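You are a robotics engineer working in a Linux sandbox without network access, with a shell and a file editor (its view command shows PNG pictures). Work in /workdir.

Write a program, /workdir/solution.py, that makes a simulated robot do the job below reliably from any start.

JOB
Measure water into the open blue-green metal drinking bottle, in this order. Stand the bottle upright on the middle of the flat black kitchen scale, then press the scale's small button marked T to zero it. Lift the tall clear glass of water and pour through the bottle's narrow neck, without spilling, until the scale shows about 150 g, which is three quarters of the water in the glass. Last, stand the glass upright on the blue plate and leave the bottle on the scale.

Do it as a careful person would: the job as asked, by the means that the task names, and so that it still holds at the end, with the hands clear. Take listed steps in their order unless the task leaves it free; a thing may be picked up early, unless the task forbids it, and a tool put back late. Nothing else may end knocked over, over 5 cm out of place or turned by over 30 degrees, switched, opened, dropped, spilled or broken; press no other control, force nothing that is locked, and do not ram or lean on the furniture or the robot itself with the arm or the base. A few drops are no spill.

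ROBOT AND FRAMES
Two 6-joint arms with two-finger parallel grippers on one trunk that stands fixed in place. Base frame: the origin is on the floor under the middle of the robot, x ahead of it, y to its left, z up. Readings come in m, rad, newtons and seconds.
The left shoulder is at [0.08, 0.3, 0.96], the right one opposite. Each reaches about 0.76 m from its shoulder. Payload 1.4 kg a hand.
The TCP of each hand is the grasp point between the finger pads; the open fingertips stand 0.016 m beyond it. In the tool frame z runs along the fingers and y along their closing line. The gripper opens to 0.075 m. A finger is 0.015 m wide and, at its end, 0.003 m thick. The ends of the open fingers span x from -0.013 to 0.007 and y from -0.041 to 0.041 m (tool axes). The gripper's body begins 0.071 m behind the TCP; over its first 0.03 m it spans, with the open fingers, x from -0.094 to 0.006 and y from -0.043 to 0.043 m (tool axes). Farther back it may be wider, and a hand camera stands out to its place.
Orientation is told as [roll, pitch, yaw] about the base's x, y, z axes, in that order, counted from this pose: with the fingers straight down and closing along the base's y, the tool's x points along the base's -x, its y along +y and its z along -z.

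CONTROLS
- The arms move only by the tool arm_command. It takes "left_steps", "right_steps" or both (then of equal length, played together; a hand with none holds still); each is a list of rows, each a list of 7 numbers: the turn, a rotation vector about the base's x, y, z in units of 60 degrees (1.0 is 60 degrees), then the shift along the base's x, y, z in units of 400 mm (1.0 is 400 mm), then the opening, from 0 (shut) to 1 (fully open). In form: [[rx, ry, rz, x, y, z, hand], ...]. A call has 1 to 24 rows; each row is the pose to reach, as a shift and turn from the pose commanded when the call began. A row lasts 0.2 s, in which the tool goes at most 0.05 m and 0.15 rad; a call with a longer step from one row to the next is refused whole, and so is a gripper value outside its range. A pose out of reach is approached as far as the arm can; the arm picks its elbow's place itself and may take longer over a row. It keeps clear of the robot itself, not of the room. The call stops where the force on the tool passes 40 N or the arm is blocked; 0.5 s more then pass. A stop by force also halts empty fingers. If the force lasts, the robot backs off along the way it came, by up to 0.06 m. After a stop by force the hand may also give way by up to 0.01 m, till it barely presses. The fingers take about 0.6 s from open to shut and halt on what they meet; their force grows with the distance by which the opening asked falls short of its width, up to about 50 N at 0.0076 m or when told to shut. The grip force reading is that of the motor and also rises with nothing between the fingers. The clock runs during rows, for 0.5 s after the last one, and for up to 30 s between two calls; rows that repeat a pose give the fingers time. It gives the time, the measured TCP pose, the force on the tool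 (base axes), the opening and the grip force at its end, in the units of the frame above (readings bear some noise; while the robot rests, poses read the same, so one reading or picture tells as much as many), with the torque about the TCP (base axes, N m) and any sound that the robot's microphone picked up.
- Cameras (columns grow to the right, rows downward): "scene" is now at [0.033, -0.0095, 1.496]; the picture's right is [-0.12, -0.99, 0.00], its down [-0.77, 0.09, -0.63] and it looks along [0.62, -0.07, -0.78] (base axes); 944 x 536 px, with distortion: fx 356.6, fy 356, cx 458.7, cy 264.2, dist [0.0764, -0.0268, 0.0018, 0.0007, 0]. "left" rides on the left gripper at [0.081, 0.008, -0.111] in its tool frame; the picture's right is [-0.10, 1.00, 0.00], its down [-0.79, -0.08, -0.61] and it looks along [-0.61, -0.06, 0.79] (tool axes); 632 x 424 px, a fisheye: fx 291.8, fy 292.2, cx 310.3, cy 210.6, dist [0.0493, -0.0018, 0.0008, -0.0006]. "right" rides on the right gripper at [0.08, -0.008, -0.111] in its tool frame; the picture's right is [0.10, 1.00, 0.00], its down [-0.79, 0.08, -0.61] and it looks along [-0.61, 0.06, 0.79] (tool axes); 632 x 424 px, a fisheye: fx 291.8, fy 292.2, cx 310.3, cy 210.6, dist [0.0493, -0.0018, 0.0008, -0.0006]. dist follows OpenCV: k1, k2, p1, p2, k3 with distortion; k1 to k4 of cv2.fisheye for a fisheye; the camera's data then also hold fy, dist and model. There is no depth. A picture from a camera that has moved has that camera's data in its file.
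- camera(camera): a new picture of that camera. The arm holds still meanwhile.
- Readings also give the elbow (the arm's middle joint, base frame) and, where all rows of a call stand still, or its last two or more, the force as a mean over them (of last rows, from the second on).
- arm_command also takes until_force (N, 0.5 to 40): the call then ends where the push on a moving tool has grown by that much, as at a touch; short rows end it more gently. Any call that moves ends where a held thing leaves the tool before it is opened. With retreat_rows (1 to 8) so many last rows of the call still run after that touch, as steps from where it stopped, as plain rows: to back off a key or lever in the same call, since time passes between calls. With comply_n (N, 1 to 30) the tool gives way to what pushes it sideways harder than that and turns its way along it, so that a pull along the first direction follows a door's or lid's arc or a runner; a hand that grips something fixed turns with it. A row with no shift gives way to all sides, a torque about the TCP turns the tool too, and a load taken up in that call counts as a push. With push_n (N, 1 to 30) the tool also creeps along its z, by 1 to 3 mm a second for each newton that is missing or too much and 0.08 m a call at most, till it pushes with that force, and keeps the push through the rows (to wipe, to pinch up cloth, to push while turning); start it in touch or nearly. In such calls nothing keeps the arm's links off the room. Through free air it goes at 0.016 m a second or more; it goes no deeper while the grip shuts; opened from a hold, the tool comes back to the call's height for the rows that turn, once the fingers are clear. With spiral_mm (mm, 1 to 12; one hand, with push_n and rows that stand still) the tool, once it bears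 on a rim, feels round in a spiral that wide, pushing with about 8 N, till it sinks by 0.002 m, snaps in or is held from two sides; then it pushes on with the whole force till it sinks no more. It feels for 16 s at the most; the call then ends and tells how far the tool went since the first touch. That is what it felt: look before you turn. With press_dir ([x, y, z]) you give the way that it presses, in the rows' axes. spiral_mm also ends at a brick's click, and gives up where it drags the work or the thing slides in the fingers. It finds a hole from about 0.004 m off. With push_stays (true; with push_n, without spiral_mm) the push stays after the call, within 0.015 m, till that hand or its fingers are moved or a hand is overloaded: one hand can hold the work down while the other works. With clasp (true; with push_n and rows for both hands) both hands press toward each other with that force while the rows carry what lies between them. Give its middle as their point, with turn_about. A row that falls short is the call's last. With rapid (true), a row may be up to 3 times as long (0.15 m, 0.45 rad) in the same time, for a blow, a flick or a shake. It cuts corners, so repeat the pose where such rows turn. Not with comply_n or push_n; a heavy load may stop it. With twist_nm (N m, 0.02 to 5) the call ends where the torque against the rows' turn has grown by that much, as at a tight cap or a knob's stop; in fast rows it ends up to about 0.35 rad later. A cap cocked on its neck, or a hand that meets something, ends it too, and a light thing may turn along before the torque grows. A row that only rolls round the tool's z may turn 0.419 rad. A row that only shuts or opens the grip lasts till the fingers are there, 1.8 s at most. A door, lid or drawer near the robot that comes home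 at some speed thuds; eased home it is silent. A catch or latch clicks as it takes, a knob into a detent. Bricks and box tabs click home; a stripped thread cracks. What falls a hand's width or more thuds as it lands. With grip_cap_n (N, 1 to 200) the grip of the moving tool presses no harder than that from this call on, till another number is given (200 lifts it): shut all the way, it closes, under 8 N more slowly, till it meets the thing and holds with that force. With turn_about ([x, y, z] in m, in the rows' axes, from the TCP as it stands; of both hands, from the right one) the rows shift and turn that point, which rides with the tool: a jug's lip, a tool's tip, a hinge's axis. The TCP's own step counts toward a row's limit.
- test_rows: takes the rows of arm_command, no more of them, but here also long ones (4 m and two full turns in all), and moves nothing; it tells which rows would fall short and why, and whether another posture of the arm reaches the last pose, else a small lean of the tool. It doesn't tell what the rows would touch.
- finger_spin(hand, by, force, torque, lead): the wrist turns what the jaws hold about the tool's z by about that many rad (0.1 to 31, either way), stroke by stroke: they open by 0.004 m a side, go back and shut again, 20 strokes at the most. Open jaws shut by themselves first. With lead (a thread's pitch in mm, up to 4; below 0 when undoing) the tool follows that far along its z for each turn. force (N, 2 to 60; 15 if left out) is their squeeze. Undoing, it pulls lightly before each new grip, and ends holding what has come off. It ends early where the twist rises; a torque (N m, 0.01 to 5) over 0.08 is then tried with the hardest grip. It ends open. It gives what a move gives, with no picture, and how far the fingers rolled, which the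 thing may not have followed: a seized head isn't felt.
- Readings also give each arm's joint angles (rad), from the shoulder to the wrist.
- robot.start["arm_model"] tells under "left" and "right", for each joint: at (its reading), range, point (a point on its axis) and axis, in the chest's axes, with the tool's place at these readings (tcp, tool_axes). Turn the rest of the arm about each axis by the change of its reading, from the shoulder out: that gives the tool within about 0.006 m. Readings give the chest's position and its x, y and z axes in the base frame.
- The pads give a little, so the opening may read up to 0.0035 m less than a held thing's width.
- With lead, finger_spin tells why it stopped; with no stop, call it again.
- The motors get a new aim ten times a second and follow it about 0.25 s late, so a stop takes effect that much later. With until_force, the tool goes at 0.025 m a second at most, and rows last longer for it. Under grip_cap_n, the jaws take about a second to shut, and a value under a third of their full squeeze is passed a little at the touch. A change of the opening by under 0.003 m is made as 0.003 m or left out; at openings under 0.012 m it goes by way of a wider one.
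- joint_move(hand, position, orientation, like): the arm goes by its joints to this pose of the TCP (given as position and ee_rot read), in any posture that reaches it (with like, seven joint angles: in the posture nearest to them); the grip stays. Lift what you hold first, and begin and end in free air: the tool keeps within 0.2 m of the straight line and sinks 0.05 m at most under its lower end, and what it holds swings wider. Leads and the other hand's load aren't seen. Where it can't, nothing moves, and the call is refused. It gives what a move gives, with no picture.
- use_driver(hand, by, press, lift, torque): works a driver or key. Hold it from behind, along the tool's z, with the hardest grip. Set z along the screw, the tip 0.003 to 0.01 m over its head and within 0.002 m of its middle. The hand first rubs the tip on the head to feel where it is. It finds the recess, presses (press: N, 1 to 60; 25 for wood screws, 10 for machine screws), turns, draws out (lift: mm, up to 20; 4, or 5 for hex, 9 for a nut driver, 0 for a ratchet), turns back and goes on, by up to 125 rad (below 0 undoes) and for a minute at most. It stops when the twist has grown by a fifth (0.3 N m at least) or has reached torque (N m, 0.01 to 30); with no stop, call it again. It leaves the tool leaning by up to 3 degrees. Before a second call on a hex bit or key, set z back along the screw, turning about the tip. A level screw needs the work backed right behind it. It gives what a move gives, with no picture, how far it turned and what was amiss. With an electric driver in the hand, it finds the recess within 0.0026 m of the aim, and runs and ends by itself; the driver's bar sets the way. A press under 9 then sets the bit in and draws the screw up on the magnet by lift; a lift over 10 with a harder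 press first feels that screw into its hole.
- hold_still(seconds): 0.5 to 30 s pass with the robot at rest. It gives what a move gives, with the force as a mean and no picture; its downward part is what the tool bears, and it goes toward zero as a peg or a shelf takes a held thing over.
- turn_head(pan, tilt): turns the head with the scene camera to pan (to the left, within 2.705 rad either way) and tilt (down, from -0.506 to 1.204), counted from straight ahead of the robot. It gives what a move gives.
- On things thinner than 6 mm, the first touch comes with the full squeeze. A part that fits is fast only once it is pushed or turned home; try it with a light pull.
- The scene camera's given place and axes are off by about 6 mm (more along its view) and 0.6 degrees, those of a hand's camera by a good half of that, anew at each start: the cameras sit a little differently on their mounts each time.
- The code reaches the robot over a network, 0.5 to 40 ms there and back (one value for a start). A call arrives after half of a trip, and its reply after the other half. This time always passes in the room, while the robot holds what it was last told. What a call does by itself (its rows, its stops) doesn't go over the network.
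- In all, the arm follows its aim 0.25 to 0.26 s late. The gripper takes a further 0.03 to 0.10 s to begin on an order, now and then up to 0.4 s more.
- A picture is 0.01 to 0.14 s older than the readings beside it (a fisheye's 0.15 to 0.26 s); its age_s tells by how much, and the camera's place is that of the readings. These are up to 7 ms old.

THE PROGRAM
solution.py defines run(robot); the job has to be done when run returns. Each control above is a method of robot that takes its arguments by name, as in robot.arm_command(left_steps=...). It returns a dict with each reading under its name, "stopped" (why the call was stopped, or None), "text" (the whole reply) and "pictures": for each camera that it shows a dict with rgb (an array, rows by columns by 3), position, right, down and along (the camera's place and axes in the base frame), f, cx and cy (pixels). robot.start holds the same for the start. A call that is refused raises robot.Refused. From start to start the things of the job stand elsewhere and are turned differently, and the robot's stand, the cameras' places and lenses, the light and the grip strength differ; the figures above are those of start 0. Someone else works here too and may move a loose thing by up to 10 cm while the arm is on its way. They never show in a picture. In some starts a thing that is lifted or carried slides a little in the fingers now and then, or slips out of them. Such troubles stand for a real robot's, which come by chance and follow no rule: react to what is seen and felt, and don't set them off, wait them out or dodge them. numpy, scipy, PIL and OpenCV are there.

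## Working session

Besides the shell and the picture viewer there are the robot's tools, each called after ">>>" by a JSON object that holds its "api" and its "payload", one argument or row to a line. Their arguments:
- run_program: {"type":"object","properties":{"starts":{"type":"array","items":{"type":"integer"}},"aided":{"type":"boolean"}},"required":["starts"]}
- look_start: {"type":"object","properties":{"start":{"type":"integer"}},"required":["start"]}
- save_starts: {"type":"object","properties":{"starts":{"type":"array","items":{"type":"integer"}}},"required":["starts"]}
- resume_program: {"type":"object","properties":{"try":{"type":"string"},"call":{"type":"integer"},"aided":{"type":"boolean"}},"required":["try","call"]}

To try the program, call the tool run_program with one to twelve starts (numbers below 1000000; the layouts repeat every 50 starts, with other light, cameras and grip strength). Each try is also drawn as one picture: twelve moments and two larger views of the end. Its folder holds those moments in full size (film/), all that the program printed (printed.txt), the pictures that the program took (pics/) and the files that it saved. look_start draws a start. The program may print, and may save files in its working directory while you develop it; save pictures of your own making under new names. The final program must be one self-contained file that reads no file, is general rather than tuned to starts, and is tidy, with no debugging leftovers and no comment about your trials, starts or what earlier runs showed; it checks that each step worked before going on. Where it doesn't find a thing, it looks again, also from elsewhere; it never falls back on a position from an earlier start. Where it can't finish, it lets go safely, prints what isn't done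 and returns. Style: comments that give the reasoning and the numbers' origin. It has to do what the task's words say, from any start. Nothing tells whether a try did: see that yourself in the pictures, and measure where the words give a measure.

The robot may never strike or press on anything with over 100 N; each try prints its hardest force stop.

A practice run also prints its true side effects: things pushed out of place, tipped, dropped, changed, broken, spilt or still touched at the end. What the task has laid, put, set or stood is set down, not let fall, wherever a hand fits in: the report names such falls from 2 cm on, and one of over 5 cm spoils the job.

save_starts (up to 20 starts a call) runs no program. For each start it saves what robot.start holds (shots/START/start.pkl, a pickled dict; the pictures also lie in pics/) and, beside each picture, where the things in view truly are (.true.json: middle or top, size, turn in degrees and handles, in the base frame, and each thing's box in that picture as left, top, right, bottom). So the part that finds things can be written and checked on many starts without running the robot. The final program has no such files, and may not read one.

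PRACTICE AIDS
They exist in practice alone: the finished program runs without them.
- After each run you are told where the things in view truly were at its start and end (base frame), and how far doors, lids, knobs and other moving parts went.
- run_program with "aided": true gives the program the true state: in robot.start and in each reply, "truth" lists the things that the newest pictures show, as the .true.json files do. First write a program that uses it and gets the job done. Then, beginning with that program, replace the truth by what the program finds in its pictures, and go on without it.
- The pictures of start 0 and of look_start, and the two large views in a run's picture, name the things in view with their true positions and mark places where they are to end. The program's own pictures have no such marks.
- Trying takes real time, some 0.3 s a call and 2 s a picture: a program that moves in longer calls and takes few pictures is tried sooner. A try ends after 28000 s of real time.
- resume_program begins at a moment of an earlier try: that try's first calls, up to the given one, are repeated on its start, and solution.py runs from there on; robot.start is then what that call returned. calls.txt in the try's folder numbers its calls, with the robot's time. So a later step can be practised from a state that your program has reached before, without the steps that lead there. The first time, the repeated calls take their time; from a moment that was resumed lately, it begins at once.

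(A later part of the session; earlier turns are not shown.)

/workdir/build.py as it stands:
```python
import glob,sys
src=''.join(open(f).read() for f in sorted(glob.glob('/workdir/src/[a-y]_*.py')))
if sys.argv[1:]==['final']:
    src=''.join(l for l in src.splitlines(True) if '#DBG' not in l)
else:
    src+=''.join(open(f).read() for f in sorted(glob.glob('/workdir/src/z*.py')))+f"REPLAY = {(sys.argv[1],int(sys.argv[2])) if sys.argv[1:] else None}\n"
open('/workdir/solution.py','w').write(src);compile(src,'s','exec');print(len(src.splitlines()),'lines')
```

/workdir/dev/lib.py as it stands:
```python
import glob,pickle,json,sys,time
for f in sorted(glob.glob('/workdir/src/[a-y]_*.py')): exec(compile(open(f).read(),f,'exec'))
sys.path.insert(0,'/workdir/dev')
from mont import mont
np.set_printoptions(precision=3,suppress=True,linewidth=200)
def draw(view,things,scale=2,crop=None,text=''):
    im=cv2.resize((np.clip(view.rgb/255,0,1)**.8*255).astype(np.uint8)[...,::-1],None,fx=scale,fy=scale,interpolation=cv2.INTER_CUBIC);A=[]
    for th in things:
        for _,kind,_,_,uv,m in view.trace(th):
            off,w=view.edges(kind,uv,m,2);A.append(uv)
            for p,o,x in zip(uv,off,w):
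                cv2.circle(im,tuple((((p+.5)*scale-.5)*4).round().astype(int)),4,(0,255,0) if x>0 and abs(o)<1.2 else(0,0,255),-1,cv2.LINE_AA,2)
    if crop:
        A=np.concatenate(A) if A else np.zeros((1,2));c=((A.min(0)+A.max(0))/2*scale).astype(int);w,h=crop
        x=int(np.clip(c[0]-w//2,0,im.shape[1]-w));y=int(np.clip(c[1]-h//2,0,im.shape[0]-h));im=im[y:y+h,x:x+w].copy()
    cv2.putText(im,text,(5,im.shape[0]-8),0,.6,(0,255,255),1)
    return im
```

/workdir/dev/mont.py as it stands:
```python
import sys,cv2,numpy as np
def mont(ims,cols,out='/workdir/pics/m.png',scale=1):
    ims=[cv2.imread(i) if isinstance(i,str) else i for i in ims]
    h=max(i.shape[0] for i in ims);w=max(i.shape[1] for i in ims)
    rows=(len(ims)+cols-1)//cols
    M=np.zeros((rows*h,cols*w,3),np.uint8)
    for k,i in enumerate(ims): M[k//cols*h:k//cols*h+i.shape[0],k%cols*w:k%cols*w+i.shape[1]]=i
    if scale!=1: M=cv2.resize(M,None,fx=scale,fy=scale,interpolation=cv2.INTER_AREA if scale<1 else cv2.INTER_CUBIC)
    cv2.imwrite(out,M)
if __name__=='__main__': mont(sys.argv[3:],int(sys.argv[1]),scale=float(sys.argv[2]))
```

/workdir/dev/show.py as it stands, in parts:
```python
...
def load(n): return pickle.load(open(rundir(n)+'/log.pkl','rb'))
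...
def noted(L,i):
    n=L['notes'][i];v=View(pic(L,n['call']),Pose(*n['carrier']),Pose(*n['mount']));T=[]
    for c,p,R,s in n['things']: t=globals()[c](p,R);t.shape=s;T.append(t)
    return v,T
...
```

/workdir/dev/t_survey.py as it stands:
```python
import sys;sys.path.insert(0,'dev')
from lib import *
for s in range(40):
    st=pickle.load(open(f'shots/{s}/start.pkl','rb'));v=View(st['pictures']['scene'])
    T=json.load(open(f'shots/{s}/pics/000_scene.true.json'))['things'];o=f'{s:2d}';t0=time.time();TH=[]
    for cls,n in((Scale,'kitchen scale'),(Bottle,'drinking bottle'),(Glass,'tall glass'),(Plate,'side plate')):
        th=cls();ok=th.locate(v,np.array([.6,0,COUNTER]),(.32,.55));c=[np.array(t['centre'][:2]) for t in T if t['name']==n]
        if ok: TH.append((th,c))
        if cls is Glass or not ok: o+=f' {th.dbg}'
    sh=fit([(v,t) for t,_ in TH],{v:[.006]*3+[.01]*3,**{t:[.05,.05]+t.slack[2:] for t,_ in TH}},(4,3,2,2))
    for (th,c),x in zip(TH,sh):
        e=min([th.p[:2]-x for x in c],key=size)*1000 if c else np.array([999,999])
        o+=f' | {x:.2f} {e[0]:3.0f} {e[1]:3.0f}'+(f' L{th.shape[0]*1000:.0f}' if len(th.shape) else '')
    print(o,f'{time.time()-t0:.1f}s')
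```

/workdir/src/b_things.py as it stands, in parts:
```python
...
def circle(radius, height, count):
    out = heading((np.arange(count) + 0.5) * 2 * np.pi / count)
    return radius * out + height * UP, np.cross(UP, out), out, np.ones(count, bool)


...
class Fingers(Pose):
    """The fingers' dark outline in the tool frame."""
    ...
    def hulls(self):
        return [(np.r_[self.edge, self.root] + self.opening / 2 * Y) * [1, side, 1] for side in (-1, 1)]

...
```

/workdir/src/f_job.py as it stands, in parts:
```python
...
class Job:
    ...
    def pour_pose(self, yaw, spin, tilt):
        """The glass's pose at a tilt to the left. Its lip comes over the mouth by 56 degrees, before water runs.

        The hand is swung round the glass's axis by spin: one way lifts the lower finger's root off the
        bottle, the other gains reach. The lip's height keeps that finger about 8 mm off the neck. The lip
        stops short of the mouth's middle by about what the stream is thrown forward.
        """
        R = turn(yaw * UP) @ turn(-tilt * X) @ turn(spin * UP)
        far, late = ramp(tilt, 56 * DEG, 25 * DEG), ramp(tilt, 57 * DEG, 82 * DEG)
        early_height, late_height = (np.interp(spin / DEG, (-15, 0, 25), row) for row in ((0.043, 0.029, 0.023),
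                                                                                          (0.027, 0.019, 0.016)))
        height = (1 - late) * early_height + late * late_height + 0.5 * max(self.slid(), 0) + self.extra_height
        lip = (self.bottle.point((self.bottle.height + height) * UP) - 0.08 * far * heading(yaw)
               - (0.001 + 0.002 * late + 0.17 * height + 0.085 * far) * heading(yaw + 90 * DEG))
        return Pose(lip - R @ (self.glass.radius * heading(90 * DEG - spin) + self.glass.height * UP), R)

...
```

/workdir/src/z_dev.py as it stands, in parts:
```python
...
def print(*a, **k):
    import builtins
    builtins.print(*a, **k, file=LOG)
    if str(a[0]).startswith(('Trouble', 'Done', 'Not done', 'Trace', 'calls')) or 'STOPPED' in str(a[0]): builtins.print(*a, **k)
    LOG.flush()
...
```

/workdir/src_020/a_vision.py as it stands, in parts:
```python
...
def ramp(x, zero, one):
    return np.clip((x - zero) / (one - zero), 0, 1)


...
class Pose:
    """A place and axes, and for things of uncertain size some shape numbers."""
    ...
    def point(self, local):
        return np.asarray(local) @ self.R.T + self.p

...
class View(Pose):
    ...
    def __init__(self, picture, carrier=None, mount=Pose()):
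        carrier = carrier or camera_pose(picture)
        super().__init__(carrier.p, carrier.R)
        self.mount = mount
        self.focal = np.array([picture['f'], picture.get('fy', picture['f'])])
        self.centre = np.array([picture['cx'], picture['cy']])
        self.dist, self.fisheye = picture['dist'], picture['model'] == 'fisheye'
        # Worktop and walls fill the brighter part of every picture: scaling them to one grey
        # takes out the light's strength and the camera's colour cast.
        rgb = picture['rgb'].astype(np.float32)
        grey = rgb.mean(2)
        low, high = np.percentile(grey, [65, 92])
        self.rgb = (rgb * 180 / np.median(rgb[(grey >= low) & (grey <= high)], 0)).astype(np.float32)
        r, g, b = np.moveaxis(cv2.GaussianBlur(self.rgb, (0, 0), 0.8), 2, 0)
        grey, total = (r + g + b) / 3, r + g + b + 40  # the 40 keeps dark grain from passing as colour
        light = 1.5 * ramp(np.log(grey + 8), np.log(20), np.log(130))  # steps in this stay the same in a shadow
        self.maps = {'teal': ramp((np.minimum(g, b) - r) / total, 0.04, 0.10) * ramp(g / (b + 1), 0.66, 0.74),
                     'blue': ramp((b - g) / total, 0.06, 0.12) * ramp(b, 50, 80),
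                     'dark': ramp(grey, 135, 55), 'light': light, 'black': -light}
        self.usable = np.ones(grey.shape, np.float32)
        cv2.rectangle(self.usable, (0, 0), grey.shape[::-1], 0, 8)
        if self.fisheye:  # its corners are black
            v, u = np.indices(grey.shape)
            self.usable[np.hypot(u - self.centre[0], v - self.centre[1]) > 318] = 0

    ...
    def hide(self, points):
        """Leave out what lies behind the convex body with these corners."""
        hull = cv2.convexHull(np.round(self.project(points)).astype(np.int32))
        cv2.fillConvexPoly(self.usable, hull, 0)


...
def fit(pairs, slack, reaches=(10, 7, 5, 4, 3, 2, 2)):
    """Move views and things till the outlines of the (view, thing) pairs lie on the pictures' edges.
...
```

```bash
cd /workdir; cat > dev/t_resight.py <<'EOF'
import sys;sys.path.insert(0,'/workdir/dev')
from show import *
import lib
np.set_printoptions(precision=1,suppress=True,linewidth=200)
def remap(v,lo,hi):
    r,g,b=np.moveaxis(cv2.GaussianBlur(v.rgb,(0,0),.8),2,0)
    v.maps['teal']=ramp((np.minimum(g,b)-r)/(r+g+b+40),lo,hi)*ramp(g/(b+1),.66,.74)
def masked(L,i):
    v,T=noted(L,i);n=L['notes'][i];op=[c[2] for c in L['calls'][:n['call']] if n['cam']+'_opening' in c[2]][-1][n['cam']+'_opening']
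    for f in Fingers(op).hulls(): v.hide(v.point(f))
    v.hide(v.point([(x, y, z) for x, z in ((0.008, -0.045), (-0.03, -0.1)) for y in (-0.06, 0, 0.06)]))
    if op<.07 and op>.05:
        g=v*Pose(*n['hold']);v.hide(g.point(np.concatenate([circle(.033,s*.15,16)[0] for s in(.1,.4,.7,1)])))
    return v,T
if __name__=='__main__':
  P=[(.04,.1),(.03,.08),(.02,.07),(.015,.06)];R=[]
  for run in sys.argv[1:]:
    L=load(run);o=run.ljust(6)
    for i,n in enumerate(L['notes']):
        if n['tag'] in('sight','LOST') and n['things'][0][0]=='Bottle' and n['cam']=='right' and (Pose(*n['carrier'])*Pose(*n['hold'])).tilt>.9:
            x=[]
            for lo,hi in P:
                v,T=masked(L,i);remap(v,lo,hi);v0=Pose(v.p,v.R);span=12
                sl={v:[.0004*span]*3+[.001*span]*3,**{t:.3*np.array(t.slack) for t in T[1:]}}
                sh=fit([(v,t) for t in T],sl,(7,5,3,2,2));x.append((sh[0],*(v.p-v0.p)*1000))
            R.append(x);o+=' | '+' '.join(f'{y[0]:.2f}' for y in x)+f' {np.array(x[2][1:])}'
    print(o[:230])
  R=np.array(R);print(R[:,:,0].mean(0)*100,R[:,:,0].min(0)*100,R[:,:,1:].mean(0),R[:,:,1:].std(0))
EOF
python3 dev/t_resight.py 25s21 25s20 25s7 25s25 25s6 25s28 25s33 25s17 24s7 24s5 23s0
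```

```text
25s21  | 0.39 0.78 0.89 0.89 [-0.6 -1.  -1.9] | 0.67 0.74 0.88 0.88 [0.2 0.4 0.1]
25s20  | 0.64 0.69 0.82 0.82 [-0.2  0.1 -1.2]
25s7   | 0.85 0.90 0.95 0.95 [-0.3  0.  -1.1]
25s25  | 0.84 0.93 0.91 0.91 [ 0.3 -0.1 -0.1]
25s6   | 0.81 0.94 0.95 0.96 [-0.   0.4 -0.1]
25s28  | 0.86 0.92 0.90 0.92 [-0.1  1.3  0.1] | 0.90 0.92 0.92 0.91 [-0.   0.6  0. ]
25s33  | 0.78 0.88 0.92 0.92 [-0.   0.3 -0.2]
25s17  | 0.84 0.92 0.99 0.97 [-0.   0.5  0.2]
24s7   | 0.82 0.86 0.95 0.95 [0.1 0.4 0. ] | 0.59 0.80 0.89 0.93 [ 0.6  1.  -0.1] | 0.39 0.80 0.91 0.95 [-0.2  3.  -0.9] | 0.53 0.82 0.89 0.89 [ 0.8  2.7 -1.3] | 0.37 0.82 0.87 0.91 [-0.8  2.5 -0.6]
24s5   | 0.88 0.92 0.95 0.95 [0.1 0.6 0.3] | 0.64 0.62 0.72 0.69 [-2.1  2.5 -0.2] | 0.63 0.74 0.77 0.77 [-2.4  2.8  0. ] | 0.77 0.78 0.83 0.82 [-0.7  0.9  0.2] | 0.78 0.86 0.94 0.95 [-0.4  1.3  0.3]
23s0   | 0.81 0.95 1.00 1.00 [0.  0.4 0.1] | 0.74 0.91 0.93 0.95 [ 0.8  0.9 -0.5] | 0.49 0.86 0.93 0.93 [0.4 0.7 0.6] | 0.36 0.77 0.89 0.91 [0.9 2.  0.1] | 0.28 0.80 0.87 0.91 [ 1.6  2.6 -1.2]
[66.7 83.7 89.8 90.6] [28.3 61.8 71.8 69.2] [[ 0.   0.2  0.1]
 [ 0.   0.9 -0.2]
 [-0.1  1.1 -0.3]
 [-0.1  1.1 -0.3]] [[0.6 1.1 1. ]
 [0.7 1.1 0.6]
 [0.8 1.1 0.6]
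 [0.8 1.1 0.6]]
```

```bash
cd /workdir; python3 dev/t_survey.py > /tmp/sv_old.txt; sed -i "s|/ total, 0.04, 0.10)|/ total, 0.02, 0.07)|" src/a_vision.py; python3 dev/t_survey.py > /tmp/sv_new.txt; paste -d'\n' <(cut -d'|' -f3 /tmp/sv_old.txt | tr '\n' ';') <(cut -d'|' -f3 /tmp/sv_new.txt | tr '\n' ';'); cat /tmp/sv_new.txt | cut -c1-110 | head -40
```

```text
 1.00  -3   6 ; 0.77   3   2 ; 0.85  -6 -10 ; 0.82   1   5 ; 0.84   8   2 ; 0.76  11   2 ; 0.90   0  -8 ; 0.93   6   4 ; 0.89  -5  -6 ; 0.92   4   7 ; 0.83  -5   7 ; 0.75   0   1 ; 0.87  -0  -4 ; 0.79   7  -3 ; 0.85   5   2 ; 0.89  -7   3 ; 0.76   2   6 ; 0.84  -3  -3 ; 0.76   1  -6 ; 0.91   1  -7 ; 0.91  -1  -1 ; 0.90  -8  -2 ; 0.81  -4   7 ; 0.71  -2  -0 ; 0.83  -8   3 ; 0.92   9  -8 ; 0.95  -1  14 ; 0.86   5   0 ; 0.93   4   3 ; 0.92  -3  -3 ; 0.92  12   5 ; 0.78  13 -13 ; 0.81   2   7 ; 0.88   5  -0 ; 0.90   5   1 ; 0.79  -2   4 ; 0.87 -10   3 ; 0.97   3   1 ; 0.85   8  -2 ; 0.77   0  -3 ;
 1.00  -3   6 ; 0.81   3   2 ; 0.89  -5 -10 ; 0.84   1   5 ; 0.86   8   2 ; 0.77  11   2 ; 0.91   1  -8 ; 0.94   6   4 ; 0.89  -5  -6 ; 0.93   4   7 ; 0.91  -5   7 ; 0.82  -0   1 ; 0.90   0  -4 ; 0.83   7  -3 ; 0.88   5   2 ; 0.89  -7   3 ; 0.85   2   6 ; 0.86  -3  -3 ; 0.77   1  -6 ; 0.91   1  -7 ; 0.94  -0  -1 ; 0.93  -8  -2 ; 0.91  -4   6 ; 0.83  -3  -1 ; 0.85  -8   3 ; 0.92   9  -8 ; 0.98  -1  14 ; 0.87   5   0 ; 0.94   5   3 ; 0.93  -3  -3 ; 0.92  12   5 ; 0.82  13 -13 ; 0.83   2   7 ; 0.89   5  -0 ; 0.91   5   1 ; 0.80  -2   3 ; 0.90 -10   4 ; 0.97   3   1 ; 0.86   8  -2 ; 0.85   0  -3 ;
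 0 [0.91, 0.32] | 0.99  -3   6 | 1.00  -3   6 | 0.88  -4   6 L91 | 0.94  -1   6 1.3s
 1 [0.77, 0.31] | 0.86   4   2 | 0.81   3   2 | 0.77   4   2 L91 | 0.94   6   2 1.2s
 2 [0.71, 0.46] | 0.96  -5  -9 | 0.89  -5 -10 | 0.71  -6  -9 L91 | 0.98  -4 -10 1.2s
 3 [0.78, 0.36] | 0.91   2   6 | 0.84   1   5 | 0.77   2   5 L91 | 0.88   4   6 1.2s
 4 [0.84, 0.36] | 0.89   9   2 | 0.86   8   2 | 0.81   8   2 L91 | 0.96  10   1 1.3s
 5 [0.86, 0.43] | 0.99  10   2 | 0.77  11   2 | 0.86   7   2 L91 | 0.94  10   1 1.2s
 6 [0.76, 0.45] | 0.96   1  -7 | 0.91   1  -8 | 0.80  -0  -7 L92 | 0.96   1  -8 1.3s
 7 [0.91, 0.36] | 1.00   7   4 | 0.94   6   4 | 0.91   6   4 L91 | 0.81   8   4 1.3s
 8 [0.74, 0.44] | 0.99  -7  -5 | 0.89  -5  -6 | 0.71 -11  -4 L92 | 0.94  -9  -7 1.2s
 9 [0.57, 0.51] | 0.84   7   8 | 0.93   4   7 | 0.60   9   8 L97 | 0.92  10   9 1.1s
10 [0.9, 0.35] | 0.93  -4   8 | 0.91  -5   7 | 0.87  -4   7 L91 | 0.98  -2   7 1.4s
11 [0.64, 0.24] | 0.84   2   2 | 0.82  -0   1 | 0.61   3   1 L91 | 0.96   4   1 1.5s
12 [0.74, 0.41] | 0.88   1  -3 | 0.90   0  -4 | 0.74   1  -3 L92 | 0.96   3  -3 1.6s
13 [0.81, 0.5] | 1.00   7  -3 | 0.83   7  -3 | 0.80   5  -2 L91 | 0.88   7  -3 1.4s
14 [0.81, 0.46] | 0.99   4   2 | 0.88   5   2 | 0.78   1   3 L91 | 0.94   3   0 1.3s
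15 [0.8, 0.61] | 0.87  -6   3 | 0.89  -7   3 | 0.81  -6   4 L92 | 0.94  -4   3 1.3s
16 [0.81, 0.51] | 0.90   3   7 | 0.85   2   6 | 0.81   2   7 L92 | 0.90   4   7 1.3s
17 [0.84, 0.36] | 1.00  -3  -2 | 0.86  -3  -3 | 0.83  -4  -2 L92 | 0.92  -2  -3 1.3s
18 [0.81, 0.33] | 0.91   0  -6 | 0.77   1  -6 | 0.81  -2  -5 L91 | 0.98   0  -8 1.3s
19 [0.9, 0.49] | 0.93   1  -6 | 0.91   1  -7 | 0.90  -0  -6 L92 | 0.81   2  -7 1.3s
20 [0.88, 0.34] | 1.00  -1  -2 | 0.94  -0  -1 | 0.87  -4  -2 L92 | 0.98  -2  -4 1.3s
21 [0.91, 0.39] | 1.00  -8  -2 | 0.93  -8  -2 | 0.91  -9  -2 L91 | 0.92  -8  -3 1.3s
22 [0.97, 0.43] | 0.88  -2   8 | 0.91  -4   6 | 0.96   2   8 L92 | 0.96   2   9 1.2s
23 [0.4, 0.32] | 0.91  -2  -0 | 0.83  -3  -1 | 0.96  -2  -1 1.1s
24 [0.84, 0.41] | 0.92  -7   4 | 0.85  -8   3 | 0.89  -8   4 L92 | 0.92  -6   3 1.1s
25 [0.81, 0.35] | 1.00   8  -9 | 0.92   9  -8 | 0.80   5  -8 L91 | 0.92   7 -10 1.0s
26 [0.86, 0.37] | 1.00   2  15 | 0.98  -1  14 | 0.87   3  14 L91 | 0.92   5  17 1.0s
27 [0.8, 0.4] | 0.85   5   0 | 0.87   5   0 | 0.80   4   1 L91 | 0.96   6  -1 1.0s
28 [0.9, 0.44] | 1.00   5   3 | 0.94   5   3 | 0.90   4   3 L92 | 0.94   6   3 1.0s
29 [0.87, 0.38] | 0.90  -2  -3 | 0.93  -3  -3 | 0.87  -3  -3 L92 | 0.98  -1  -4 1.0s
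30 [0.91, 0.39] | 1.00 999 999 | 0.92  12   5 | 0.90  14   5 L91 | 0.88  16   5 1.0s
31 [0.86, 0.39] | 0.97  11 -14 | 0.82  13 -13 | 0.87   8 -14 L91 | 0.69   9 -16 1.0s
32 [0.91, 0.25] | 0.86   6   9 | 0.83   2   7 | 0.88   7   8 L91 | 0.90   9  10 1.1s
33 [0.84, 0.49] | 0.99   5   0 | 0.89   5  -0 | 0.86   4   2 L93 | 0.96   6  -0 1.1s
34 [0.32, 0.3] | 0.98   7   2 | 0.91   5   1 | 0.92   9   0 1.0s
35 [0.83, 0.42] | 1.00  -1   4 | 0.80  -2   3 | 0.86  -2   4 L92 | 0.94  -0   3 1.1s
36 [0.9, 0.34] | 1.00  -7   4 | 0.90 -10   4 | 0.90  -5   4 L91 | 0.92  -4   5 1.0s
37 [0.87, 0.51] | 0.99   3   1 | 0.97   3   1 | 0.88   1   1 L91 | 1.00   4   1 1.1s
38 [0.87, 0.46] | 0.84   8  -3 | 0.86   8  -2 | 0.87   5  -2 L92 | 0.94   7  -4 1.3s
39 [0.89, 0.46] | 0.91  -1  -3 | 0.85   0  -3 | 0.91  -3  -2 L92 | 0.96  -2  -5 1.3s
```

```bash
cd /workdir; sed -i 's|- (0.001 + 0.002 \* late + 0.17 \* height + 0.085 \* far)|- (0.3 * height + 0.001 * late + 0.085 * far)|' src/f_job.py; grep -n "0.085" src/f_job.py; python3 build.py; rm -rf src_025; cp -r src src_025
```

```text
263:               - (0.3 * height + 0.001 * late + 0.085 * far) * heading(yaw + 90 * DEG))
1267 lines
```

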